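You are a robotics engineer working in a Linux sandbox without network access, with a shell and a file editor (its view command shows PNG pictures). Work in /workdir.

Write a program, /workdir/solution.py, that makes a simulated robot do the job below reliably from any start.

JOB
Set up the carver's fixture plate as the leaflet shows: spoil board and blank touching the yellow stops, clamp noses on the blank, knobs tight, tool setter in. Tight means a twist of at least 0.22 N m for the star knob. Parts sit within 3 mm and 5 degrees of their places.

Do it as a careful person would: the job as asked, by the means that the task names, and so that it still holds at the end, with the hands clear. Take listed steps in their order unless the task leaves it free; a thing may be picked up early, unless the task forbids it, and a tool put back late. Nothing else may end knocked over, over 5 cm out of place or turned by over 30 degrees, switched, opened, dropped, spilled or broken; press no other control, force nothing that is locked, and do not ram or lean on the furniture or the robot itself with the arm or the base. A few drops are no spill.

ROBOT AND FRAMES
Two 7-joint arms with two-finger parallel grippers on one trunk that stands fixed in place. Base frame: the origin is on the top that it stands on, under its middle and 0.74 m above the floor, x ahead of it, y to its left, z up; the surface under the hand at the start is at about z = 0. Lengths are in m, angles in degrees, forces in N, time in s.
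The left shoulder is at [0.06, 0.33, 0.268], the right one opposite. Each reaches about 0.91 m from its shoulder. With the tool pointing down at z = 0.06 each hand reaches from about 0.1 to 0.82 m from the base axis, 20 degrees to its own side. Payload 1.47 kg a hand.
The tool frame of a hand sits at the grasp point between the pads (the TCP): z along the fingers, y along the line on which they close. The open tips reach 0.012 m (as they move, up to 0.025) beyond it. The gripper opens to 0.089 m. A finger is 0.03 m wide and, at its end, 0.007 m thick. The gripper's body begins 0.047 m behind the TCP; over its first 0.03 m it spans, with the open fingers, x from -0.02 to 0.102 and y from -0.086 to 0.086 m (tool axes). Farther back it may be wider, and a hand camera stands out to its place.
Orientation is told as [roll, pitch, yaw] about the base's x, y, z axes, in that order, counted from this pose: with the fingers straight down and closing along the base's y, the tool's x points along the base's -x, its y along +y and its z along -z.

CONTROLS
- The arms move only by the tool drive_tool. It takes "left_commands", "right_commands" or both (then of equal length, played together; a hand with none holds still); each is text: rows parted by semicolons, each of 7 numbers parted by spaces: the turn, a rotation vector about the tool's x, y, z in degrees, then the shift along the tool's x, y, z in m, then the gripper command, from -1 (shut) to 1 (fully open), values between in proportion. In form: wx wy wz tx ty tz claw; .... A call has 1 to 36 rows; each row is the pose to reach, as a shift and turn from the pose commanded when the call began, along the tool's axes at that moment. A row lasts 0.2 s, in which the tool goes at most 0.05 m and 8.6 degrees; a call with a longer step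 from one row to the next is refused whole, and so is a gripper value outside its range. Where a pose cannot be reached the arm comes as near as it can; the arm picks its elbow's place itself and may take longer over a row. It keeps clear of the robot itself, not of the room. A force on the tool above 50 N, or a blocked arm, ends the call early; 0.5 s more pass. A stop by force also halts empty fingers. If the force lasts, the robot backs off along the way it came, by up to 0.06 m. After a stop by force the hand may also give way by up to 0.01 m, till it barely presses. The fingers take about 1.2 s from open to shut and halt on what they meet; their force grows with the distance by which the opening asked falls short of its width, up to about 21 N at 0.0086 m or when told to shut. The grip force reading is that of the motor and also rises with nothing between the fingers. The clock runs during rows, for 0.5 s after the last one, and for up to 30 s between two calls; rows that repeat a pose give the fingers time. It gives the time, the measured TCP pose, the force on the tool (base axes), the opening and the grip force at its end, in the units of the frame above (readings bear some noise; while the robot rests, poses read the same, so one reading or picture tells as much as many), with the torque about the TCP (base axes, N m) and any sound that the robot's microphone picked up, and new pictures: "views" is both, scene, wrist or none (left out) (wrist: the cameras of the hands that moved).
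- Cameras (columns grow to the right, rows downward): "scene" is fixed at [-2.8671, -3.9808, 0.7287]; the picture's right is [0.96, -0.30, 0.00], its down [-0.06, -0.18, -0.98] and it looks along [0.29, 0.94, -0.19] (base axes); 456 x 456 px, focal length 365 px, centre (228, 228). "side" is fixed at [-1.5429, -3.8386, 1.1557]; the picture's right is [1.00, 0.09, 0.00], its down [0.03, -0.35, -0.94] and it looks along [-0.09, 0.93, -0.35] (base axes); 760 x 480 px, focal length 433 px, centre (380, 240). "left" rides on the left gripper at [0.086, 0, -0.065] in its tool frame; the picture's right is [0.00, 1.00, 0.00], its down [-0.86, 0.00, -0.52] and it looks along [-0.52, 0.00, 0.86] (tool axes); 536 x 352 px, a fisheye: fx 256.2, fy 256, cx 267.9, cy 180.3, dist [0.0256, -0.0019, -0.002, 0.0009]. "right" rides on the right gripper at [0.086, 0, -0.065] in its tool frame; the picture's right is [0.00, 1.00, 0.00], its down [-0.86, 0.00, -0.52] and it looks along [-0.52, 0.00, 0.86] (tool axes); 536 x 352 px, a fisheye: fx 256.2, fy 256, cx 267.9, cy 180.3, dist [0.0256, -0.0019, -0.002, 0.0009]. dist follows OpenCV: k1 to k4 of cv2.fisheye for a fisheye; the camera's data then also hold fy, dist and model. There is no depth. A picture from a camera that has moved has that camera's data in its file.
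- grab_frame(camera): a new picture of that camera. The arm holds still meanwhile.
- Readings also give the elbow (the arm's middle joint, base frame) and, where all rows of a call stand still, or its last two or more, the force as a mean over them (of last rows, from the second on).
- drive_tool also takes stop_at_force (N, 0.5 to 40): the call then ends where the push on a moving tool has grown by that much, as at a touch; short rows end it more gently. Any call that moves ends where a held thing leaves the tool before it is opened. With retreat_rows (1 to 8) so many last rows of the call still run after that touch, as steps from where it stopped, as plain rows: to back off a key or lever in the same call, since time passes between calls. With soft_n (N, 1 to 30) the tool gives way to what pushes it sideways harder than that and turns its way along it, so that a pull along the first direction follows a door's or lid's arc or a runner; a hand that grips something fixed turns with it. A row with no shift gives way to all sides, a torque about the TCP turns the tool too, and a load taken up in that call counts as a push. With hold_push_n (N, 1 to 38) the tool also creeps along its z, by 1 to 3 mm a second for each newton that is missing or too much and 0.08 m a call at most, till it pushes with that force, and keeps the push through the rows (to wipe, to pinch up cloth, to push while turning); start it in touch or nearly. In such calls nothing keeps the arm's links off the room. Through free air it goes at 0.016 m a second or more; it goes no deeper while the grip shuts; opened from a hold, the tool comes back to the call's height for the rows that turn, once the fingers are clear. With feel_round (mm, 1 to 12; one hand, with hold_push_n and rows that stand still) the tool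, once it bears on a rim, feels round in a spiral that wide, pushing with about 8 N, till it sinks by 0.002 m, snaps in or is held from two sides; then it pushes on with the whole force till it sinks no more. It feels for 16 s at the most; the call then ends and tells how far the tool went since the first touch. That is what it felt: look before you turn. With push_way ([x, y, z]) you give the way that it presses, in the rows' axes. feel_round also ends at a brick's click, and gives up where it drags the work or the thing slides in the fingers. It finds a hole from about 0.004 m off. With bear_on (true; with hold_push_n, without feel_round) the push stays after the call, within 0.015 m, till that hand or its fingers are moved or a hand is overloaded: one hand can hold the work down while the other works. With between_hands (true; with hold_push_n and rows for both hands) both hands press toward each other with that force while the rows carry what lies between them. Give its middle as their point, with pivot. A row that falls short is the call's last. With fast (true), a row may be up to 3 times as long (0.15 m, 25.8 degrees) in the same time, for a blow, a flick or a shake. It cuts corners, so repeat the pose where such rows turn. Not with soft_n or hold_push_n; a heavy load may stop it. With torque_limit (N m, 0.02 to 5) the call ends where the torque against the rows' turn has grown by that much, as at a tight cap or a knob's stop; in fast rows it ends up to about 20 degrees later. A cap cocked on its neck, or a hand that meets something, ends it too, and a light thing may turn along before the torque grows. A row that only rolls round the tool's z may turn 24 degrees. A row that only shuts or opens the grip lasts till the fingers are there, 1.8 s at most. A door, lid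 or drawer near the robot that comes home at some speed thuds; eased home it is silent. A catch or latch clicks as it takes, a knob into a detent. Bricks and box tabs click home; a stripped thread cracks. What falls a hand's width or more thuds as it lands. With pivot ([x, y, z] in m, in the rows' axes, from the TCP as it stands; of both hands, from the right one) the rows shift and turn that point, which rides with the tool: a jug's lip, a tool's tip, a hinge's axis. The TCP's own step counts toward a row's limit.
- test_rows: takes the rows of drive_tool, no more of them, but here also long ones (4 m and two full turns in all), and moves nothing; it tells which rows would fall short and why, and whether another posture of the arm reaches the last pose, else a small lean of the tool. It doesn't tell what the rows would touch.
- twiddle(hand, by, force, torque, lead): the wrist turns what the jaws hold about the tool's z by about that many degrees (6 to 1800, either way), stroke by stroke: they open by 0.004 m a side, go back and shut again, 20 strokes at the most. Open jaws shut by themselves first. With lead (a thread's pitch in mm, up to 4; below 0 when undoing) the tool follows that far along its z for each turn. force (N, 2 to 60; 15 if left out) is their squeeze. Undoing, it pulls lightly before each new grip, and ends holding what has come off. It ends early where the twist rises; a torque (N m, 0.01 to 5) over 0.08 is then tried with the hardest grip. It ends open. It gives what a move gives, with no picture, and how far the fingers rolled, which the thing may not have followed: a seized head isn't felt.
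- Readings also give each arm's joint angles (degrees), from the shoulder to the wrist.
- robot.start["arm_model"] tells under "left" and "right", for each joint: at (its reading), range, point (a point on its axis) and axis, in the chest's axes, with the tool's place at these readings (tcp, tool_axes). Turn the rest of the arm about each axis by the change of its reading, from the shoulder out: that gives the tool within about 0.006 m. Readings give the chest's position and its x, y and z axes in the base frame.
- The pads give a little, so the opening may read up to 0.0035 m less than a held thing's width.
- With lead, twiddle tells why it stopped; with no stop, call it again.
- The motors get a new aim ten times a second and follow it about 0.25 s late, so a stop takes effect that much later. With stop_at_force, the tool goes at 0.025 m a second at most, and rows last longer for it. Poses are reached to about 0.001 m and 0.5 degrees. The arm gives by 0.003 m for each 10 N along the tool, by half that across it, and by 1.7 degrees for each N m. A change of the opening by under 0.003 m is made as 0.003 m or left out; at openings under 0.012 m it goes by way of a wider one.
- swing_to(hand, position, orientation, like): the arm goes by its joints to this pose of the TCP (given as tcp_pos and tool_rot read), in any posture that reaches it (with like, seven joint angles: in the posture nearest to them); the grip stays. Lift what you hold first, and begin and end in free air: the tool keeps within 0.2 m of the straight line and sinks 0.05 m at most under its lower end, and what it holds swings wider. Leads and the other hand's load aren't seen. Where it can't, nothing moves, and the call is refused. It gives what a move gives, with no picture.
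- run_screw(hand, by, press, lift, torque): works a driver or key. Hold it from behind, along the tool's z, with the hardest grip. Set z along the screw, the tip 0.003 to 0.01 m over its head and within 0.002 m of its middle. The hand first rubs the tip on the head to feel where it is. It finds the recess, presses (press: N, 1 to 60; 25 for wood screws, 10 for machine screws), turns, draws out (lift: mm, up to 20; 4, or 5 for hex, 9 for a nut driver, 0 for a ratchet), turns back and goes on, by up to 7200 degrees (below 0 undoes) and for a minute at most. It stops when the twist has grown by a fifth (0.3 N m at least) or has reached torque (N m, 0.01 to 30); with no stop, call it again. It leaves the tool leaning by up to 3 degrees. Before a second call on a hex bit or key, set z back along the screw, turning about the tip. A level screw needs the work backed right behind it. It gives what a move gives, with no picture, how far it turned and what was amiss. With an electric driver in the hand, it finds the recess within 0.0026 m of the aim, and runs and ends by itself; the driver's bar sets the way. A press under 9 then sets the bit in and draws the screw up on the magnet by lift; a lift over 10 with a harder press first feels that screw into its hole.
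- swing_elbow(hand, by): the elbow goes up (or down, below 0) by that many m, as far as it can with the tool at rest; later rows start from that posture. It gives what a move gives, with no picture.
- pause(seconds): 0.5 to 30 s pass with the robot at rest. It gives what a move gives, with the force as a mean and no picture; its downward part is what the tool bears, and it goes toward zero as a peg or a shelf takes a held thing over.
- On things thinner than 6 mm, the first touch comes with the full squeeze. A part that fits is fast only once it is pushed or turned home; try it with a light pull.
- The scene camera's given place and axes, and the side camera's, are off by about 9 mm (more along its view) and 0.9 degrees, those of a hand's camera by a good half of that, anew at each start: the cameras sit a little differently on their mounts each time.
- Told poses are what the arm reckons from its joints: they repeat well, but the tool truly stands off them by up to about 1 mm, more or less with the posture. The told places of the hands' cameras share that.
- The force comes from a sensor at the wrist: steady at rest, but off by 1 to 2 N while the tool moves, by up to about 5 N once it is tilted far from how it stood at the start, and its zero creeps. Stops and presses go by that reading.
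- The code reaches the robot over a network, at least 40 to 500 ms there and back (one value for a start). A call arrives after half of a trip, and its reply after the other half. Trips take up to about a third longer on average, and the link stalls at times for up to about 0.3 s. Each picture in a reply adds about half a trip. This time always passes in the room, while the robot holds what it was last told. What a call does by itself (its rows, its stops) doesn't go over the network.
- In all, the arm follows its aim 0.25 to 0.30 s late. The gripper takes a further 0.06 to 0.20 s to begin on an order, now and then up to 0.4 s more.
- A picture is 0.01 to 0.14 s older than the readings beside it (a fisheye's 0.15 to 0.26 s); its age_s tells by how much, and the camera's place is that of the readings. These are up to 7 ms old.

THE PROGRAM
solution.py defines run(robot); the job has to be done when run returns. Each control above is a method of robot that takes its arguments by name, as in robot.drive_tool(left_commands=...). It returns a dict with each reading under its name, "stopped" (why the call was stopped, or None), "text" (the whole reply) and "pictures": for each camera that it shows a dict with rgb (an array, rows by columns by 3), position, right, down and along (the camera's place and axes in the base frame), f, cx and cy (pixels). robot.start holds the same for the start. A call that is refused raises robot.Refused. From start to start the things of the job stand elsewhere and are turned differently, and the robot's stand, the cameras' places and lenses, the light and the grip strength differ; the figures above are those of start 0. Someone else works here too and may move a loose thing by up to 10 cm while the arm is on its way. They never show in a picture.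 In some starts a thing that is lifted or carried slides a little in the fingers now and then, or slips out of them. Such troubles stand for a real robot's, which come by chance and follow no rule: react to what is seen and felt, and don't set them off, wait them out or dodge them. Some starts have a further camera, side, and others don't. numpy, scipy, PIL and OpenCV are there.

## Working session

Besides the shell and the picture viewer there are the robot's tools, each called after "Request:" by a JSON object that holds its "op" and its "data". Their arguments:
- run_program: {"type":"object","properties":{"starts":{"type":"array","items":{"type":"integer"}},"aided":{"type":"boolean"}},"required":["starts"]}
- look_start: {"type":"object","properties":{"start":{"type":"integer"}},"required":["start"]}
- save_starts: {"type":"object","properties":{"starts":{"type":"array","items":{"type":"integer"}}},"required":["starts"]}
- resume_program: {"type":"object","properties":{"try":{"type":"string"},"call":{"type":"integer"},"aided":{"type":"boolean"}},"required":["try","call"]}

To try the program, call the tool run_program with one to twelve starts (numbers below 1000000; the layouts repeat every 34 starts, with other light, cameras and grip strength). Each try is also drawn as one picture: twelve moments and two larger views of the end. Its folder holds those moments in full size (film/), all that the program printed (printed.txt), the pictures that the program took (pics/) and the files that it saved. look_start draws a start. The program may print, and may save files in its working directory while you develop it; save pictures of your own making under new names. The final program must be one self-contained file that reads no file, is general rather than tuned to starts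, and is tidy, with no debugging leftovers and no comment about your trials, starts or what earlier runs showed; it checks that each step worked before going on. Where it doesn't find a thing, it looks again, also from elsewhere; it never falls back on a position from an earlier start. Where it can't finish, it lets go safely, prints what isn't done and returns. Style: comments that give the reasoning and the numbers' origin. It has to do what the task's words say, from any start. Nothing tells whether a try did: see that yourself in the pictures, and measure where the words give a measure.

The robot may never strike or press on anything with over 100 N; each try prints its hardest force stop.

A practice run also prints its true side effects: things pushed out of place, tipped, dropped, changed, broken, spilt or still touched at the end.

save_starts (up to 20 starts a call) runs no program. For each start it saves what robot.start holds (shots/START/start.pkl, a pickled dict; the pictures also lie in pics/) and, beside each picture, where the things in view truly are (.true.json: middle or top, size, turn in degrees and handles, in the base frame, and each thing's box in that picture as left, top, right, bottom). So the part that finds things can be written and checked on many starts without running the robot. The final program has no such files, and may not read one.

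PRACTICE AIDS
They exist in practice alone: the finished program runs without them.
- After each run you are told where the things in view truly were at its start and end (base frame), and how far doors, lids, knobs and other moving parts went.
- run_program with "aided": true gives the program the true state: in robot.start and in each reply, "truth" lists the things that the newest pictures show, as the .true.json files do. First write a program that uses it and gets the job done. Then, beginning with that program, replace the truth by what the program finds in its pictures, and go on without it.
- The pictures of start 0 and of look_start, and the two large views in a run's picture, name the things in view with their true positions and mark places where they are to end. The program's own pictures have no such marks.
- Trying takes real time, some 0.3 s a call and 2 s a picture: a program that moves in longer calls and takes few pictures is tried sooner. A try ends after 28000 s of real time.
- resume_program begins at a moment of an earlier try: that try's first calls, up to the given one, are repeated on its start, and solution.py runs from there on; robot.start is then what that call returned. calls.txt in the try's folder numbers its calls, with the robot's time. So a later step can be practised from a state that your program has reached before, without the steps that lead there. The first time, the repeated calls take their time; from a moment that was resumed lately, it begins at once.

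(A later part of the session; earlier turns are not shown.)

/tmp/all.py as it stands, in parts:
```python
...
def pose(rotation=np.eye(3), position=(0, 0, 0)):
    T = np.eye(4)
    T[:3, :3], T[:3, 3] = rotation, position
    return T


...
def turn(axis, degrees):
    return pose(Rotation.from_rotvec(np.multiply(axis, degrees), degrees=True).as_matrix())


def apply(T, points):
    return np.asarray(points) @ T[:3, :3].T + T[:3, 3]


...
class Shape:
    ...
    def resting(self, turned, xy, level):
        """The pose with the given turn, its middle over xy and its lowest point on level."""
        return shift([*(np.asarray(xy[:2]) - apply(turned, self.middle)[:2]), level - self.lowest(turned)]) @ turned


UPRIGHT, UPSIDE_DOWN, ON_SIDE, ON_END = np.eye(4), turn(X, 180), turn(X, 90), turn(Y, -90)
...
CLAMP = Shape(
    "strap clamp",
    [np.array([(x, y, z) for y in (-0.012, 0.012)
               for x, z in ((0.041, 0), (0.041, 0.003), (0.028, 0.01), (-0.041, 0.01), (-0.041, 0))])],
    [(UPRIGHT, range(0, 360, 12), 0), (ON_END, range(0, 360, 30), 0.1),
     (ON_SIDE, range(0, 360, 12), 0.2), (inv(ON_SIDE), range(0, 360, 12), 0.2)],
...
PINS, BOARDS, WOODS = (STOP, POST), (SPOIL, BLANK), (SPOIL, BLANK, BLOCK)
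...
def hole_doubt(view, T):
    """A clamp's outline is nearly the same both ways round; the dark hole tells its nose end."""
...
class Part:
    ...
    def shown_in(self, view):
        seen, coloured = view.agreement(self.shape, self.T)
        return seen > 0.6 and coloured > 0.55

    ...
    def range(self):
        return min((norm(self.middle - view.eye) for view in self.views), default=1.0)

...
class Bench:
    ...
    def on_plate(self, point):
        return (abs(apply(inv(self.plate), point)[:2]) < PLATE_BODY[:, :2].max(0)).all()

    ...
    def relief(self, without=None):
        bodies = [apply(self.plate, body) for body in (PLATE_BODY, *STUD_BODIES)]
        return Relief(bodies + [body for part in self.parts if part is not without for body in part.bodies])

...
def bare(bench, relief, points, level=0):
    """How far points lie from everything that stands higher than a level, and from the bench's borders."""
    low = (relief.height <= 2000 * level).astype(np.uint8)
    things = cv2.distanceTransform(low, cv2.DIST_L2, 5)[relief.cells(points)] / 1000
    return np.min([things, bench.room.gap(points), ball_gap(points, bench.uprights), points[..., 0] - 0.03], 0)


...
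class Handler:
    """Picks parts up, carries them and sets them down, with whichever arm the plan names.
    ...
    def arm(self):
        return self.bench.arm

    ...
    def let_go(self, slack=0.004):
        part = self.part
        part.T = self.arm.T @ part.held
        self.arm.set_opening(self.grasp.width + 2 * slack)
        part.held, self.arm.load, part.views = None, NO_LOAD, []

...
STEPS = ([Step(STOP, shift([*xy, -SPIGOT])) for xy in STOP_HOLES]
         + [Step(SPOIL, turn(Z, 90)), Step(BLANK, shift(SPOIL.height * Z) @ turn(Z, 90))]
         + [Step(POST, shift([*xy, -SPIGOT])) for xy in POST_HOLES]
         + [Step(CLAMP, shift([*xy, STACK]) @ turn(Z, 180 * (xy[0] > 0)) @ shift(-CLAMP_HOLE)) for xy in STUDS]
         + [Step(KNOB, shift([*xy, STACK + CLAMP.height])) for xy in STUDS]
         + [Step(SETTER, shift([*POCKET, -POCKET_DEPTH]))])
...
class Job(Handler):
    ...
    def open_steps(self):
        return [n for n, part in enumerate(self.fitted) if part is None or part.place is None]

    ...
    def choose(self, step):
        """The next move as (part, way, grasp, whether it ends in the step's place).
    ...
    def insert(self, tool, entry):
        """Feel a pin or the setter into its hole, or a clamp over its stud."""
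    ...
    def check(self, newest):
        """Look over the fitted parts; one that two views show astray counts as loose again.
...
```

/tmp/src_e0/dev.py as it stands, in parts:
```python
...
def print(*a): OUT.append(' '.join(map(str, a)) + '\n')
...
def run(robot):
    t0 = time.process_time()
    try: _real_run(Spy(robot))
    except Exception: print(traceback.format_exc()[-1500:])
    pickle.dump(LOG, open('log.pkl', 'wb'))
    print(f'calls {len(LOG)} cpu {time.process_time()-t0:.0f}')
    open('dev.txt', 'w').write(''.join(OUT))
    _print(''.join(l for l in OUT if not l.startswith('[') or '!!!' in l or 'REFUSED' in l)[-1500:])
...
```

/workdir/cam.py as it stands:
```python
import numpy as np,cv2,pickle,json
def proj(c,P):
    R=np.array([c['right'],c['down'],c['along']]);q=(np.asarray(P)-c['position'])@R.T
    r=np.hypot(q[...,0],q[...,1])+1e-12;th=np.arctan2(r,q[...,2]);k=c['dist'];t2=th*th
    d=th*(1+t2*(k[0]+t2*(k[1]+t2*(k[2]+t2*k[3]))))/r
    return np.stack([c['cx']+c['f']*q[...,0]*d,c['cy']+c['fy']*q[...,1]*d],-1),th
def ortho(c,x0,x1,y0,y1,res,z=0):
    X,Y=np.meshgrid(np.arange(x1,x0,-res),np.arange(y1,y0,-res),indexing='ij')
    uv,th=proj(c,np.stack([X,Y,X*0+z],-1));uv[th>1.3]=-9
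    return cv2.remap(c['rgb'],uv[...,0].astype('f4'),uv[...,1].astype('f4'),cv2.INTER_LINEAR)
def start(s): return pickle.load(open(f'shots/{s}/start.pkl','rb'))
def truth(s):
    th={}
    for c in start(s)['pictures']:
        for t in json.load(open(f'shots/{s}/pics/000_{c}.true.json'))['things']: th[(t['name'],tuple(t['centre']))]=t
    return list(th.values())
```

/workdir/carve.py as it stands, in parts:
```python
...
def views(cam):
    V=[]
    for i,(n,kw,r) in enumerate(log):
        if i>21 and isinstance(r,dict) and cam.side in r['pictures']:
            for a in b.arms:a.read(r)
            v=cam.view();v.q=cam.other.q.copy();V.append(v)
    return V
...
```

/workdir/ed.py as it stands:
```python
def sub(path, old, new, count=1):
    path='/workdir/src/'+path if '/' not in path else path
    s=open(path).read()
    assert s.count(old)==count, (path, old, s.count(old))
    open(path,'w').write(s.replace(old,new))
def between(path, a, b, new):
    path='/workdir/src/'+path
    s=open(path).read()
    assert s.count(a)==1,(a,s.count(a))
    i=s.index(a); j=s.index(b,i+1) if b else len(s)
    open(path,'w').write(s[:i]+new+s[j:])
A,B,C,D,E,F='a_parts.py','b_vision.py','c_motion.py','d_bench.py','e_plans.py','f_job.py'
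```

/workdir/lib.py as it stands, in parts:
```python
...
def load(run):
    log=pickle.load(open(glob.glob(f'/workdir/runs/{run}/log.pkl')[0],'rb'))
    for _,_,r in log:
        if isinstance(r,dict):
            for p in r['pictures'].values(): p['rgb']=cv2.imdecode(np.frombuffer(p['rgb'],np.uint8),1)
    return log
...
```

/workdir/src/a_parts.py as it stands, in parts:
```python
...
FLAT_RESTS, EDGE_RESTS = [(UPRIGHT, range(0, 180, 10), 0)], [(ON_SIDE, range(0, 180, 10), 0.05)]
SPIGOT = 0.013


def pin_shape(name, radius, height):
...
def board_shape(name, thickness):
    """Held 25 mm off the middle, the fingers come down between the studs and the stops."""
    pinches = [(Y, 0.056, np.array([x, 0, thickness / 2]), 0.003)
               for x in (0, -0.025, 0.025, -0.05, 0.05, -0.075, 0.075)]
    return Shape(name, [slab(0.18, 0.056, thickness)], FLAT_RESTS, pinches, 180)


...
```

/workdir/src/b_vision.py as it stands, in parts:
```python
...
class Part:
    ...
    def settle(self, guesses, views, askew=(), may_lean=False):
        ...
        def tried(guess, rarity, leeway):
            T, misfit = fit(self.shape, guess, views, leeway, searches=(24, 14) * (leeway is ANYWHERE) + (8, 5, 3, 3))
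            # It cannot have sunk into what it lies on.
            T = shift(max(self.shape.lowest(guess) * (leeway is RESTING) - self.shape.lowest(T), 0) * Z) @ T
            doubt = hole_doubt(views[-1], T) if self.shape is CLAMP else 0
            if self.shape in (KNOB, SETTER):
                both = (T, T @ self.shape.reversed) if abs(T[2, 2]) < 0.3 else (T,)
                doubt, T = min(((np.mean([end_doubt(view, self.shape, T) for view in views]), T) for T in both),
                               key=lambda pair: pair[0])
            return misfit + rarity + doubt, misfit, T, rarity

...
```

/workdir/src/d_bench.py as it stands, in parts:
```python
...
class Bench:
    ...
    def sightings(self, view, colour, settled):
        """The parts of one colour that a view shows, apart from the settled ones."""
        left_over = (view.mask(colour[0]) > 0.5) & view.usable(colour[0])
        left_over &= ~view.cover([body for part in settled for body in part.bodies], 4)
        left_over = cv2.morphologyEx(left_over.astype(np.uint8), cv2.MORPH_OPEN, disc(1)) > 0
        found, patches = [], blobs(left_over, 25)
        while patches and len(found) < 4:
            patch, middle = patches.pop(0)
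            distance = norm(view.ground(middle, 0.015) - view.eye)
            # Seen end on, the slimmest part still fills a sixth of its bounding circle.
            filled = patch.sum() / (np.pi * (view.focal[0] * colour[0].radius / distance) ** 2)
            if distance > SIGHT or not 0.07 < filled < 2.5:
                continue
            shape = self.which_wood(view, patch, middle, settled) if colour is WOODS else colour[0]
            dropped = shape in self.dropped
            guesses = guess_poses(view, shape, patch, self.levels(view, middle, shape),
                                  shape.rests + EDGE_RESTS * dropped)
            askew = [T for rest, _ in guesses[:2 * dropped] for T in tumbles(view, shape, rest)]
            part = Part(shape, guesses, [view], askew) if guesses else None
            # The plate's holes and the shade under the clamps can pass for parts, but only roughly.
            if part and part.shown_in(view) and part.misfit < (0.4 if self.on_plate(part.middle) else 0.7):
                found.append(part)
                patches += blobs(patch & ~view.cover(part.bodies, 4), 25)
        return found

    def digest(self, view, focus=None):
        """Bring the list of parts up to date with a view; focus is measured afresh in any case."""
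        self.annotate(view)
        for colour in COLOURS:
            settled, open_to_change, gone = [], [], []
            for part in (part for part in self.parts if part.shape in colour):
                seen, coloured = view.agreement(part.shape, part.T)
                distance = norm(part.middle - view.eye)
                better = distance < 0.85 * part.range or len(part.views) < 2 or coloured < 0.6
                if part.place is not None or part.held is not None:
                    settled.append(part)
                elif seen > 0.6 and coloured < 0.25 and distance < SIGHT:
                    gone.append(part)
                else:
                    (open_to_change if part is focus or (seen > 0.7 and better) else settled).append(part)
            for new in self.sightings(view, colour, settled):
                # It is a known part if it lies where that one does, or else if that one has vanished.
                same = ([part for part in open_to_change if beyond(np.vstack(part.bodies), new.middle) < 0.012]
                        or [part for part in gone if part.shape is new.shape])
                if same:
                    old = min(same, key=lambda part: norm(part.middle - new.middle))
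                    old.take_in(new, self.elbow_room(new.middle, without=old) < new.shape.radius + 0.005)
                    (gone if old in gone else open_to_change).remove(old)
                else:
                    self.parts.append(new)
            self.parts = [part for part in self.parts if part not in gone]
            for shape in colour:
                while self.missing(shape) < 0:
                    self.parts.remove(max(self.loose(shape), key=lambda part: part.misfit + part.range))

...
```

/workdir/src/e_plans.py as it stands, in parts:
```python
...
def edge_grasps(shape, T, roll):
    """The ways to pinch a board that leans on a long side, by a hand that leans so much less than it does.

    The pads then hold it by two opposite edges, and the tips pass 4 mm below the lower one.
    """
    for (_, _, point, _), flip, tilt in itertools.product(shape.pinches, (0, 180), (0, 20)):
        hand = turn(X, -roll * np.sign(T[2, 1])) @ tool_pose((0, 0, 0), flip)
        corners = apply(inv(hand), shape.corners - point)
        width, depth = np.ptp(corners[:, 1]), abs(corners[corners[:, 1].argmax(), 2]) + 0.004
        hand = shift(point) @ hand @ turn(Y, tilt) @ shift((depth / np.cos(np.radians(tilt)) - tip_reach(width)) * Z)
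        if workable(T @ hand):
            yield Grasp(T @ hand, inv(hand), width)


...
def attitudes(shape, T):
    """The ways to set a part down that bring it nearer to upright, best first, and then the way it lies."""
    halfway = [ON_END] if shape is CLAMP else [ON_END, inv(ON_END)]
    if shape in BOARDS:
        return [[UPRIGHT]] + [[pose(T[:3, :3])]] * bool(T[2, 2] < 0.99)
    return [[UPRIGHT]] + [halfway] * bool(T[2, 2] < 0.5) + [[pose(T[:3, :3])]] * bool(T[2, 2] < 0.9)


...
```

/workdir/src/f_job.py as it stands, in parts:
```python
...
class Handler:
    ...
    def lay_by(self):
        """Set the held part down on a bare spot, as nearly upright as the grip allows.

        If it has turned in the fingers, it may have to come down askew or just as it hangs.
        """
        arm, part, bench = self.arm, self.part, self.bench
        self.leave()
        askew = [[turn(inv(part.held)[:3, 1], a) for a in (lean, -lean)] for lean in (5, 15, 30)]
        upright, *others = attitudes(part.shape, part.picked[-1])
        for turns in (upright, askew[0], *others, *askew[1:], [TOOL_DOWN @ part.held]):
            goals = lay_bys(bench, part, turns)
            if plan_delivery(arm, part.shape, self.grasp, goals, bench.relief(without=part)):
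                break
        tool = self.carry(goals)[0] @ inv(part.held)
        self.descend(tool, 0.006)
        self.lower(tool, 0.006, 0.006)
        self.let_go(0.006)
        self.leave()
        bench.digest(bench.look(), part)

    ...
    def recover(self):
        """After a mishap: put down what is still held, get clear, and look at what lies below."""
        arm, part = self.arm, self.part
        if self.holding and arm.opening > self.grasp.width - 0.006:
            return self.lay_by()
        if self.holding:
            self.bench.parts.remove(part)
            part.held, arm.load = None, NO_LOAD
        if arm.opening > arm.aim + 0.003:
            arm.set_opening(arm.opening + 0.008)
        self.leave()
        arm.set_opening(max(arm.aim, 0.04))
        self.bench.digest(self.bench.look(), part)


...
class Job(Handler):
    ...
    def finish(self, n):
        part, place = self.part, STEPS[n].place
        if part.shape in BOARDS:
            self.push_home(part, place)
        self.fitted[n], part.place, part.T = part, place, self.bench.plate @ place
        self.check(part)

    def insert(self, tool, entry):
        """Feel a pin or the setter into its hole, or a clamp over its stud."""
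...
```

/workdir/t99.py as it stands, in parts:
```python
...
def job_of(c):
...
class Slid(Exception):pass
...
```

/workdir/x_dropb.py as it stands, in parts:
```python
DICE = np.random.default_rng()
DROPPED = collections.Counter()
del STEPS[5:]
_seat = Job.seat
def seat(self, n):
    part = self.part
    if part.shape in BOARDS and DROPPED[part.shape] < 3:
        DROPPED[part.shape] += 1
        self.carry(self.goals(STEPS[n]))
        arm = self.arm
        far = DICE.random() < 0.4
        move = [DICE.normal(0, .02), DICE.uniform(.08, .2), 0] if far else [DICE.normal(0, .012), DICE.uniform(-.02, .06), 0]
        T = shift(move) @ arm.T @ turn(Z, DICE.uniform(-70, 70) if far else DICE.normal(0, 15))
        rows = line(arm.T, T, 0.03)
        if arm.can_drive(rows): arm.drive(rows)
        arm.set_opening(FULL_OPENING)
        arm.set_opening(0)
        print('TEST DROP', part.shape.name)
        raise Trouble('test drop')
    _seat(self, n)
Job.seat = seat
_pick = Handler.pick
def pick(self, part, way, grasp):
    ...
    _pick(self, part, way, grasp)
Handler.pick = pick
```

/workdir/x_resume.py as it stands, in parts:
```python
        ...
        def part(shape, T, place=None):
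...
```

View /workdir/v/p.png

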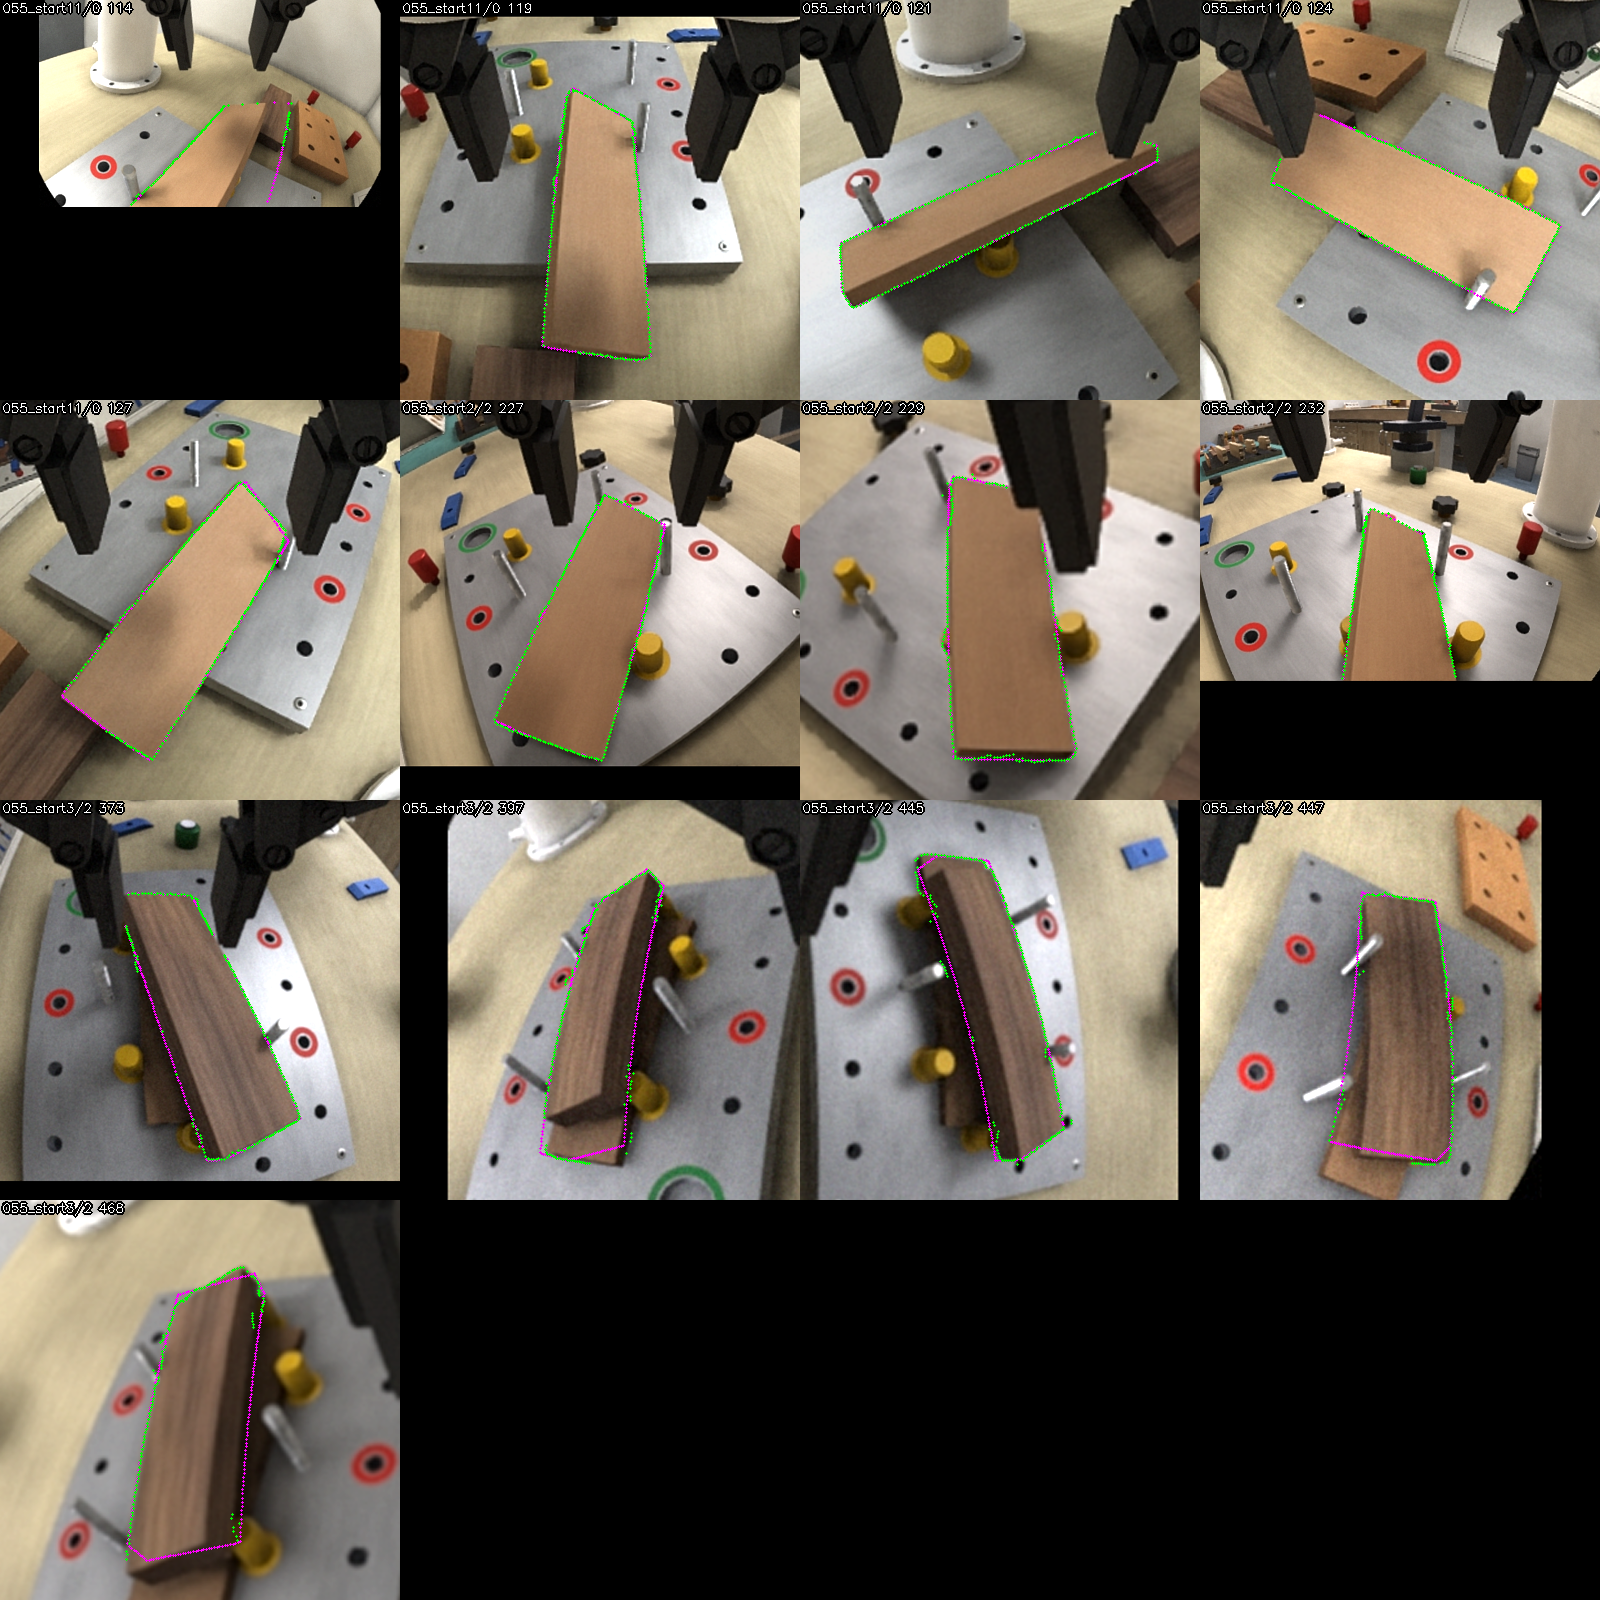

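```bash
cd /workdir && cat > /tmp/e.py <<'E'
import sys; sys.path.insert(0,'/workdir')
from ed import *
sub(D,'''            if part and part.shown_in(view) and part.misfit < (0.4 if self.on_plate(part.middle) else 0.7):
''','''            most = 0.4 if part and self.on_plate(part.middle) and not dropped else 0.7
            if part and part.shown_in(view) and part.misfit < most:
''')
sub(D,'''                better = distance < 0.85 * part.range or len(part.views) < 2 or coloured < 0.6
''','''                better = distance < 0.85 * part.range or len(part.views) < 2
                # A dropped board's colour may run into that of the other woods, so those stay as they are known.
                better = coloured < 0.6 or (better and not (colour is WOODS and self.dropped - {part.shape}))
''')
sub(B,'''            doubt = hole_doubt(views[-1], T) if self.shape is CLAMP else 0
''','''            T = T @ self.shape.reversed if self.shape in BOARDS and T[2, 2] < 0 else T
            doubt = hole_doubt(views[-1], T) if self.shape is CLAMP else 0
''')
sub(A,'''    """Held 25 mm off the middle, the fingers come down between the studs and the stops."""
    pinches = [(Y, 0.056, np.array([x, 0, thickness / 2]), 0.003)
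               for x in (0, -0.025, 0.025, -0.05, 0.05, -0.075, 0.075)]
''','''    """Held 25 mm off the middle, the fingers come down between the studs and the stops; on edge, by its faces."""
    pinches = [(axis, width, np.array([x, 0, thickness / 2]), 0.003)
               for axis, width in ((Y, 0.056), (Z, thickness)) for x in GRIP_SPOTS]
''')
sub(A,'''SPIGOT = 0.013
''','''SPIGOT = 0.013
GRIP_SPOTS = (0, -0.025, 0.025, -0.05, 0.05, -0.075, 0.075)
''')
sub(E,'''    for (_, _, point, _), flip, tilt in itertools.product(shape.pinches, (0, 180), (0, 20)):
''','''    for point, flip, tilt in itertools.product(np.outer(GRIP_SPOTS, X) + shape.middle, (0, 180), (0, 20)):
''')
sub(E,'''    if shape in BOARDS:
        return [[UPRIGHT]] + [[pose(T[:3, :3])]] * bool(T[2, 2] < 0.99)
    return [[UPRIGHT]] + [halfway] * bool(T[2, 2] < 0.5) + [[pose(T[:3, :3])]] * bool(T[2, 2] < 0.9)
''','''    # A board on its edge topples once it leans by 18 degrees, and the fingers may lean by 25.
    halfway = [turn(X, 66), turn(X, -66)] if shape in BOARDS else halfway
    level = 0.99 if shape in BOARDS else 0.9
    return [[UPRIGHT]] + [halfway] * bool(T[2, 2] < 0.5) + [[pose(T[:3, :3])]] * bool(T[2, 2] < level)
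''')
sub(F,'''        self.let_go(0.006)
''','''        # A steep board needs room to topple between the fingers.
        self.let_go(0.016 if part.shape in BOARDS and part.lean > 45 else 0.006)
''')
sub(F,'''        arm, part = self.arm, self.part
        if self.holding and arm.opening > self.grasp.width - 0.006:
''','''        arm, part = self.arm, self.part
        if part is not None and part.shape in BOARDS and part.picked and part.place is None:
            self.bench.dropped.add(part.shape)
        if self.holding and arm.opening > self.grasp.width - 0.006:
''')
sub(F,'''        self.check(part)

''','''        self.bench.dropped.discard(part.shape)
        self.check(part)

''')
E
python3 /tmp/e.py; export OMP_NUM_THREADS=1; (python3 t102.py start3/2 start11/1 | cut -c1-175) & 
cat > t105.py <<'E'
# boards on edge: can the planner take them?
from t99 import *
Handler.slide=t99._slide if 0 else (lambda s,*a:(_ for _ in ()).throw(Slid()))
cs=pickle.load(open('cases/boards.pkl','rb'));rng=np.random.default_rng(0);n=0
for c in cs[:14]:
    j,p=job_of(c);b=j.bench;rel=b.relief(without=p)
    for _ in range(500):
        T=p.shape.resting(turn(Z,rng.uniform(0,180))@ON_SIDE,b.plate[:2,3]+rng.uniform(-1,1,2)*(.09,.13),.018)
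        if bare(b,rel,apply(T,p.shape.skin),.019).min()>0.0005:break
    else:continue
    p.T=T;t0=time.time()
    try:
        q,way,g,direct=j.choose(STEPS[c['n']]);r='direct' if direct else 'other' if q is not p else 'lay by %.3f'%g.width
    except Slid as e:r='slide'
    except Trouble as e:r='STUCK'
    print(c['seed'],p.shape.name,r,'%.0fs'%(time.time()-t0),flush=True)
E
sed -i 's/t99._slide if 0 else //' t105.py; python3 t105.py; wait
```

```text
0 blank lay by 0.018 3s
1 spoil board lay by 0.010 3s
2 blank lay by 0.018 3s
3 blank lay by 0.018 2s
== 055_start11/1 spoil board [0.265, 0.26, 0.046] 90
   136 0.4s ok  err [-0.5  0.6  0. ] lean 90/90 misfit 0.08 range 0.19 n1            | ok  err [-0.5  0.6  0. ] lean 90/90 misfit 0.08 range 0.19 n1 
   142 0.5s ok  err [-0.1  0.3  0.1] lean 90/90 misfit 0.12 range 0.19 n1            | ok  err [-0.2  0.3  0.3] lean 90/90 misfit 0.10 range 0.19 n2 
   144 0.9s BAD err [  5.3 -14.2 -15.7] lean 87/90 misfit 0.14 range 0.20 n1         | ok  err [-0.6  0.4  0.3] lean 90/90 misfit 0.13 range 0.19 n3 
   146 0.8s ok  err [-0.2  0.3  0. ] lean 90/90 misfit 0.16 range 0.19 n1            | ok  err [-0.3  0.3  0.1] lean 90/90 misfit 0.15 range 0.19 n3 
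== 055_start3/2 blank [0.323, 0.016, 0.044] 16
   373 0.9s ok  err [ 0.5  1.  -1.1] lean 17/16 misfit 0.34 range 0.18 n1            | ok  err [ 0.5  1.  -1.1] lean 17/16 misfit 0.34 range 0.18 n1 
   382 0.0s NONE                                                                     | ok  err [ 0.5  1.  -1.1] lean 17/16 misfit 0.34 range 0.18 n1 
   384 0.0s NONE                                                                     | ok  err [ 0.5  1.  -1.1] lean 17/16 misfit 0.34 range 0.18 n1 
   397 0.5s BAD err [ 12.2 -20.8   8.1] lean 19/16 misfit 0.53 range 0.28 n1         | ok  err [ 0.3  0.9 -0.5] lean 17/16 misfit 0.45 range 0.18 n2 
   445 0.5s BAD err [ 9.9 -3.   7.6] lean 18/16 misfit 0.45 range 0.31 n1            | ok  err [ 0.4  0.4 -1.1] lean 17/16 misfit 0.44 range 0.18 n3 
   447 0.5s BAD err [-18.5  -4.7  20.7] lean 25/16 misfit 0.53 range 0.27 n1         | ok  err [ 0.5  1.7 -0.3] lean 17/16 misfit 0.39 range 0.18 n2 
   468 0.4s BAD err [-11.9  18.8 -17. ] lean 0/16 misfit 0.61 range 0.38 n1          | ok  err [ 0.4  1.2 -0.5] lean 16/16 misfit 0.42 range 0.18 n3 
[(('one', np.False_), 7), (('one', np.True_), 4), (('seq', np.True_), 11)]
4 blank lay by 0.018 2s
5 blank lay by 0.018 3s
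6 spoil board lay by 0.010 2s
7 blank lay by 0.018 2s
8 blank lay by 0.018 2s
9 spoil board lay by 0.010 3s
10 blank lay by 0.018 3s
11 spoil board lay by 0.010 3s
12 blank lay by 0.018 3s
13 blank lay by 0.018 2s
```

```bash
cd /workdir && cat >> x_dropb.py <<'E'
class Enough(Exception): pass
FAILS = [0]
_attempt = Job.attempt
def attempt(self, n, afresh):
    try:
        _attempt(self, n, afresh)
        FAILS[0] += 1 if n in self.open_steps() else -FAILS[0]
    except Trouble as t:
        FAILS[0] = 0 if 'test' in str(t) else FAILS[0] + (3 if 'none is' in str(t) else 1)
        if FAILS[0] > 6:
            print(t); raise Enough()
        raise
    if FAILS[0] > 6: raise Enough()
Job.attempt = attempt
E
sed -i "s/except Exception: print(traceback.format_exc()\[-1500:\])/except Exception as e: print('ENOUGH' if type(e).__name__ == 'Enough' else traceback.format_exc()[-1500:])/" src/dev.py; ./build.sh x_dropb.py
```

```text
2600 solution.py
```

Request:
{"op": "run_program", "data": {"starts": [2,3,5,11,15,17], "aided": true}}

```text
start 2: the program ran to its end; ended at 974 s after 438 calls; force stops 0; side effects: none; picture: runs/056_start2/film.png
truly, at the start (base frame, m): yellow stop middle [0.306, 0.445, 0.018], turned -7.0 degrees; red heel post middle [0.428, 0.669, 0.021], turned 43.0 degrees; blue strap clamp middle [0.397, -0.202, 0.005], turned -23.0 degrees; yellow stop middle [0.451, 0.188, 0.018], turned 10.0 degrees; red heel post middle [0.186, 0.298, 0.021], turned 8.0 degrees; blue strap clamp middle [0.433, -0.036, 0.005], turned -11.0 degrees; yellow stop middle [0.295, 0.356, 0.008], turned 57.0 degrees; red heel post middle [0.465, 0.104, 0.021], turned 45.0 degrees; blue strap clamp middle [0.226, -0.16, 0.005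], turned -116.0 degrees; spoil board middle [0.155, 0.507, 0.005], turned -144.0 degrees; thick carving blank middle [0.359, 0.463, 0.009], turned -91.0 degrees; green tool setter middle [0.076, 0.072, 0.016], turned -144.0 degrees; star knob middle [0.229, 0.021, 0.012], turned -157.0 degrees; star knob middle [0.16, 0.179, 0.012], turned 73.0 degrees; star knob middle [0.379, -0.286, 0.012], turned -156.0 degrees; leaflet middle [0.624, 0.091, 0.133], turned -88.0 degrees
truly, at the end (base frame, m): yellow stop middle [0.333, 0.297, 0.023], turned -60.0 degrees; red heel post middle [0.428, 0.669, 0.021], turned 43.0 degrees; blue strap clamp middle [0.397, -0.202, 0.005], turned -23.0 degrees; yellow stop middle [0.37, 0.248, 0.023], turned 79.0 degrees; red heel post middle [0.186, 0.298, 0.021], turned 8.0 degrees; blue strap clamp middle [0.433, -0.036, 0.005], turned -11.0 degrees; yellow stop middle [0.37, 0.148, 0.023], turned 124.0 degrees; red heel post middle [0.465, 0.104, 0.021], turned 45.0 degrees; blue strap clamp middle [0.226, -0.16, 0.005], turned -116.0 degrees; spoil board middle [0.334, 0.199, 0.023], turned -90.0 degrees; thick carving blank middle [0.334, 0.199, 0.037], turned 90.0 degrees; green tool setter middle [0.076, 0.072, 0.016], turned -144.0 degrees; star knob middle [0.229, 0.021, 0.012], turned -157.0 degrees; star knob middle [0.16, 0.179, 0.012], turned 73.0 degrees; star knob middle [0.379, -0.286, 0.012], turned -156.0 degrees
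TEST DROP spoil board
spoil board: test drop.
TEST DROP spoil board
spoil board: test drop.
TEST DROP spoil board
spoil board: test drop.
blank: it had to be slid into the open.
TEST DROP blank
blank: test drop.
TEST DROP blank
blank: test drop.
TEST DROP blank
blank: test drop.
The fixture is set up.
calls 439 cpu 72

start 3: the program ran to its end; ended at 880 s after 416 calls; force stops 0; side effects: none; picture: runs/056_start3/film.png
truly, at the start (base frame, m): yellow stop middle [0.068, 0.175, 0.018], turned -4.0 degrees; red heel post middle [0.523, 0.398, 0.021], turned -47.0 degrees; blue strap clamp middle [0.469, -0.39, 0.005], turned 156.0 degrees; yellow stop middle [0.411, 0.471, 0.018], turned 143.0 degrees; red heel post middle [0.257, 0.355, 0.021], turned 49.0 degrees; blue strap clamp middle [0.37, -0.266, 0.005], turned 118.0 degrees; yellow stop middle [0.201, 0.242, 0.018], turned 28.0 degrees; red heel post middle [0.513, 0.129, 0.021], turned 4.0 degrees; blue strap clamp middle [0.046, -0.144, 0.005], turned -74.0 degrees; spoil board middle [0.258, 0.257, 0.005], turned -89.0 degrees; thick carving blank middle [0.341, 0.313, 0.009], turned -90.0 degrees; green tool setter middle [0.29, -0.226, 0.016], turned -86.0 degrees; star knob middle [0.334, -0.391, 0.012], turned -2.0 degrees; star knob middle [0.453, -0.258, 0.012], turned 88.0 degrees; star knob middle [0.223, -0.252, 0.012], turned -95.0 degrees; drilled post block middle [0.453, 0.273, 0.01], turned -90.0 degrees
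truly, at the end (base frame, m): yellow stop middle [0.37, -0.052, 0.023], turned 12.0 degrees; red heel post middle [0.523, 0.398, 0.021], turned -47.0 degrees; blue strap clamp middle [0.469, -0.39, 0.005], turned 156.0 degrees; yellow stop middle [0.333, 0.097, 0.023], turned 62.0 degrees; red heel post middle [0.539, -0.501, 0.021], turned -146.0 degrees; blue strap clamp middle [0.37, -0.266, 0.005], turned 118.0 degrees; yellow stop middle [0.37, 0.048, 0.023], turned 13.0 degrees; red heel post middle [0.513, 0.129, 0.021], turned 4.0 degrees; blue strap clamp middle [0.046, -0.144, 0.005], turned -74.0 degrees; spoil board middle [0.334, -0.001, 0.023], turned -90.0 degrees; thick carving blank middle [0.334, -0.001, 0.037], turned 90.0 degrees; green tool setter middle [0.29, -0.226, 0.016], turned -86.0 degrees; star knob middle [0.334, -0.391, 0.012], turned -2.0 degrees; star knob middle [0.453, -0.258, 0.012], turned 88.0 degrees; star knob middle [0.223, -0.252, 0.012], turned -95.0 degrees
TEST DROP spoil board
spoil board: test drop.
spoil board: no hand can get at it.
spoil board: it did not come up with the hand.
TEST DROP spoil board
spoil board: test drop.
TEST DROP spoil board
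spoil board: test drop.
TEST DROP blank
blank: test drop.
TEST DROP blank
blank: test drop.
blank: no hand can get at it.
blank: no hand can get at it.
blank: no hand can get at it.
blank: no hand can get at it.
TEST DROP blank
blank: test drop.
The fixture is set up.
calls 417 cpu 90

start 5: the program ran to its end; ended at 483 s after 232 calls; force stops 0; side effects: none; picture: runs/056_start5/film.png
truly, at the start (base frame, m): yellow stop middle [0.625, 0.459, 0.018], turned 171.0 degrees; red heel post middle [0.274, 0.592, 0.021], turned 77.0 degrees; blue strap clamp middle [0.365, 0.004, 0.005], turned 139.0 degrees; yellow stop middle [0.286, 0.388, 0.018], turned -77.0 degrees; red heel post middle [0.502, 0.616, 0.021], turned -141.0 degrees; blue strap clamp middle [0.489, -0.104, 0.005], turned -52.0 degrees; yellow stop middle [0.292, 0.487, 0.018], turned -137.0 degrees; red heel post middle [0.489, 0.323, 0.021], turned -8.0 degrees; blue strap clamp middle [0.301, -0.11, 0.005], turned 40.0 degrees; spoil board middle [0.171, 0.531, 0.005], turned 109.0 degrees; thick carving blank middle [0.351, 0.451, 0.009], turned -88.0 degrees; green tool setter middle [0.485, 0.01, 0.016], turned 172.0 degrees; star knob middle [0.131, 0.06, 0.012], turned -3.0 degrees; star knob middle [0.341, -0.182, 0.012], turned -5.0 degrees; star knob middle [0.201, -0.22, 0.012], turned 7.0 degrees; leaflet middle [0.629, 0.207, 0.133], turned -89.0 degrees
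truly, at the end (base frame, m): yellow stop middle [0.37, 0.248, 0.024], turned 78.0 degrees; red heel post middle [0.274, 0.592, 0.021], turned 77.0 degrees; blue strap clamp middle [0.365, 0.004, 0.005], turned 139.0 degrees; yellow stop middle [0.37, 0.148, 0.023], turned -129.0 degrees; red heel post middle [0.502, 0.616, 0.021], turned -141.0 degrees; blue strap clamp middle [0.489, -0.104, 0.005], turned -52.0 degrees; yellow stop middle [0.332, 0.297, 0.024], turned 138.0 degrees; red heel post middle [0.489, 0.323, 0.021], turned -8.0 degrees; blue strap clamp middle [0.301, -0.11, 0.005], turned 40.0 degrees; spoil board middle [0.358, 0.204, 0.042], turned 89.0 degrees; thick carving blank middle [0.36, 0.658, 0.009], turned -90.0 degrees; green tool setter middle [0.485, 0.01, 0.016], turned 172.0 degrees; star knob middle [0.131, 0.06, 0.012], turned -3.0 degrees; star knob middle [0.341, -0.182, 0.012], turned -5.0 degrees; star knob middle [0.201, -0.22, 0.012], turned 7.0 degrees; leaflet middle [0.629, 0.207, 0.133], turned -89.0 degrees
TEST DROP spoil board
spoil board: test drop.
spoil board: no hand can get at it.
spoil board: the fingers did not close on it.
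TEST DROP spoil board
spoil board: test drop.
spoil board: no hand can get at it.
spoil board: no hand can get at it.
spoil board: no hand can get at it.
spoil board: no hand can get at it.
spoil board: no hand can get at it.
spoil board: no hand can get at it.
no hand can get at it
ENOUGH
calls 233 cpu 94

start 11: the program ran to its end; ended at 885 s after 442 calls; force stops 0; side effects: none; picture: runs/056_start11/film.png
truly, at the start (base frame, m): yellow stop middle [0.097, 0.196, 0.018], turned 4.0 degrees; red heel post middle [0.49, 0.448, 0.021], turned -110.0 degrees; blue strap clamp middle [0.426, -0.042, 0.005], turned 180.0 degrees; yellow stop middle [0.475, 0.366, 0.018], turned -75.0 degrees; red heel post middle [0.396, 0.554, 0.021], turned 140.0 degrees; blue strap clamp middle [0.383, -0.258, 0.005], turned -26.0 degrees; yellow stop middle [0.111, 0.24, 0.018], turned -83.0 degrees; red heel post middle [0.444, 0.12, 0.021], turned 23.0 degrees; blue strap clamp middle [0.127, -0.06, 0.005], turned -73.0 degrees; spoil board middle [0.072, 0.476, 0.005], turned -18.0 degrees; thick carving blank middle [0.308, 0.435, 0.009], turned -93.0 degrees; green tool setter middle [0.315, -0.238, 0.016], turned 168.0 degrees; star knob middle [0.175, -0.186, 0.012], turned 24.0 degrees; star knob middle [0.252, -0.076, 0.012], turned -27.0 degrees; star knob middle [0.429, -0.142, 0.012], turned 48.0 degrees; drilled post block middle [0.403, 0.423, 0.01], turned -90.0 degrees
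truly, at the end (base frame, m): yellow stop middle [0.32, 0.098, 0.023], turned 34.0 degrees; red heel post middle [0.49, 0.448, 0.021], turned -110.0 degrees; blue strap clamp middle [0.426, -0.042, 0.005], turned 180.0 degrees; yellow stop middle [0.283, 0.247, 0.023], turned -168.0 degrees; red heel post middle [0.396, 0.554, 0.021], turned 140.0 degrees; blue strap clamp middle [0.383, -0.258, 0.005], turned -26.0 degrees; yellow stop middle [0.32, 0.197, 0.024], turned -11.0 degrees; red heel post middle [0.444, 0.12, 0.021], turned 23.0 degrees; blue strap clamp middle [0.127, -0.06, 0.005], turned -73.0 degrees; spoil board middle [0.284, 0.149, 0.023], turned 90.0 degrees; thick carving blank middle [0.284, 0.149, 0.037], turned -91.0 degrees; green tool setter middle [0.315, -0.238, 0.016], turned 168.0 degrees; star knob middle [0.175, -0.186, 0.012], turned 24.0 degrees; star knob middle [0.252, -0.076, 0.012], turned -27.0 degrees; star knob middle [0.429, -0.142, 0.012], turned 48.0 degrees
TEST DROP spoil board
spoil board: test drop.
spoil board: there is no room to set it down as it is held.
TEST DROP spoil board
spoil board: test drop.
TEST DROP blank
blank: test drop.
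TEST DROP blank
blank: test drop.
TEST DROP blank
blank: test drop.
blank: it leans a stop over.
blank: it leans a stop over.
The fixture is set up.
calls 443 cpu 56

start 15: the program ran to its end; ended at 696 s after 364 calls; force stops 0; side effects: none; picture: runs/056_start15/film.png
truly, at the start (base frame, m): yellow stop middle [0.489, 0.345, 0.018], turned -159.0 degrees; red heel post middle [0.184, 0.293, 0.021], turned -64.0 degrees; blue strap clamp middle [0.101, 0.078, 0.005], turned -134.0 degrees; yellow stop middle [0.466, 0.598, 0.018], turned -122.0 degrees; red heel post middle [0.476, 0.191, 0.021], turned 7.0 degrees; blue strap clamp middle [0.42, -0.233, 0.005], turned -68.0 degrees; yellow stop middle [0.142, 0.231, 0.018], turned -133.0 degrees; red heel post middle [0.572, 0.425, 0.021], turned 35.0 degrees; blue strap clamp middle [0.206, -0.138, 0.005], turned -67.0 degrees; spoil board middle [0.153, 0.529, 0.005], turned 129.0 degrees; thick carving blank middle [0.322, 0.521, 0.009], turned -87.0 degrees; green tool setter middle [0.339, -0.24, 0.016], turned 62.0 degrees; star knob middle [0.285, -0.032, 0.012], turned -23.0 degrees; star knob middle [0.392, -0.308, 0.012], turned -158.0 degrees; star knob middle [0.351, -0.118, 0.012], turned -52.0 degrees; leaflet middle [0.62, 0.103, 0.133], turned -93.0 degrees
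truly, at the end (base frame, m): yellow stop middle [0.37, 0.248, 0.023], turned 151.0 degrees; red heel post middle [0.184, 0.293, 0.021], turned -64.0 degrees; blue strap clamp middle [0.101, 0.078, 0.005], turned -134.0 degrees; yellow stop middle [0.333, 0.296, 0.023], turned 146.0 degrees; red heel post middle [0.476, 0.191, 0.021], turned 7.0 degrees; blue strap clamp middle [0.42, -0.233, 0.005], turned -68.0 degrees; yellow stop middle [0.37, 0.148, 0.023], turned -125.0 degrees; red heel post middle [0.572, 0.425, 0.021], turned 35.0 degrees; blue strap clamp middle [0.206, -0.138, 0.005], turned -67.0 degrees; spoil board middle [0.334, 0.198, 0.023], turned -90.0 degrees; thick carving blank middle [0.334, 0.198, 0.037], turned -91.0 degrees; green tool setter middle [0.339, -0.24, 0.016], turned 62.0 degrees; star knob middle [0.285, -0.032, 0.012], turned -23.0 degrees; star knob middle [0.392, -0.308, 0.012], turned -158.0 degrees; star knob middle [0.351, -0.118, 0.012], turned -52.0 degrees
TEST DROP spoil board
spoil board: test drop.
TEST DROP spoil board
spoil board: test drop.
TEST DROP spoil board
spoil board: test drop.
TEST DROP blank
blank: test drop.
TEST DROP blank
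blank: test drop.
TEST DROP blank
blank: test drop.
blank: no hand can get at it.
The fixture is set up.
calls 365 cpu 60

start 17: the program ran to its end; ended at 683 s after 379 calls; force stops 0; side effects: none; picture: runs/056_start17/film.png
truly, at the start (base frame, m): yellow stop middle [0.595, 0.12, 0.018], turned -84.0 degrees; red heel post middle [0.073, 0.182, 0.021], turned -52.0 degrees; blue strap clamp middle [0.228, -0.293, 0.005], turned -104.0 degrees; yellow stop middle [0.193, -0.002, 0.018], turned 154.0 degrees; red heel post middle [0.487, -0.115, 0.021], turned 0.0 degrees; blue strap clamp middle [0.296, -0.561, 0.005], turned -144.0 degrees; yellow stop middle [0.484, 0.055, 0.018], turned -138.0 degrees; red heel post middle [0.432, 0.063, 0.021], turned 55.0 degrees; blue strap clamp middle [0.075, -0.478, 0.005], turned 14.0 degrees; spoil board middle [0.258, 0.173, 0.005], turned -89.0 degrees; thick carving blank middle [0.335, 0.182, 0.009], turned -93.0 degrees; green tool setter middle [0.194, -0.589, 0.016], turned 101.0 degrees; star knob middle [0.489, -0.01, 0.012], turned 171.0 degrees; star knob middle [0.16, -0.084, 0.012], turned -71.0 degrees; star knob middle [0.308, -0.311, 0.012], turned -63.0 degrees; leaflet middle [0.622, -0.132, 0.133], turned -90.0 degrees
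truly, at the end (base frame, m): yellow stop middle [0.333, -0.003, 0.023], turned 126.0 degrees; red heel post middle [0.073, 0.182, 0.021], turned -52.0 degrees; blue strap clamp middle [0.228, -0.293, 0.005], turned -104.0 degrees; yellow stop middle [0.37, -0.152, 0.023], turned 156.0 degrees; red heel post middle [0.487, -0.115, 0.021], turned 0.0 degrees; blue strap clamp middle [0.296, -0.561, 0.005], turned -144.0 degrees; yellow stop middle [0.37, -0.052, 0.023], turned 169.0 degrees; red heel post middle [0.471, 0.024, 0.011], turned 44.0 degrees; blue strap clamp middle [0.075, -0.478, 0.005], turned 14.0 degrees; spoil board middle [0.334, -0.101, 0.023], turned -90.0 degrees; thick carving blank middle [0.334, -0.102, 0.037], turned 90.0 degrees; green tool setter middle [0.194, -0.589, 0.016], turned 101.0 degrees; star knob middle [0.489, -0.01, 0.012], turned 171.0 degrees; star knob middle [0.16, -0.084, 0.012], turned -71.0 degrees; star knob middle [0.308, -0.311, 0.012], turned -63.0 degrees
TEST DROP spoil board
spoil board: test drop.
spoil board: it did not come up with the hand.
TEST DROP spoil board
spoil board: test drop.
spoil board: the fingers did not close on it.
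spoil board: the right arm was stopped on its way: stopped (right hand): the held thing left the tool; the commanded pose is now the measured one.
[225] REFUSED swing_to it found no way there; nothing moved
[227] REFUSED swing_to it found no way there; nothing moved
[229] REFUSED swing_to it found no way there; nothing moved
[232] REFUSED swing_to it found no way there; nothing moved
TEST DROP blank
blank: test drop.
TEST DROP blank
blank: test drop.
blank: it is no longer where it was.
TEST DROP blank
blank: test drop.
The fixture is set up.
calls 380 cpu 61
```

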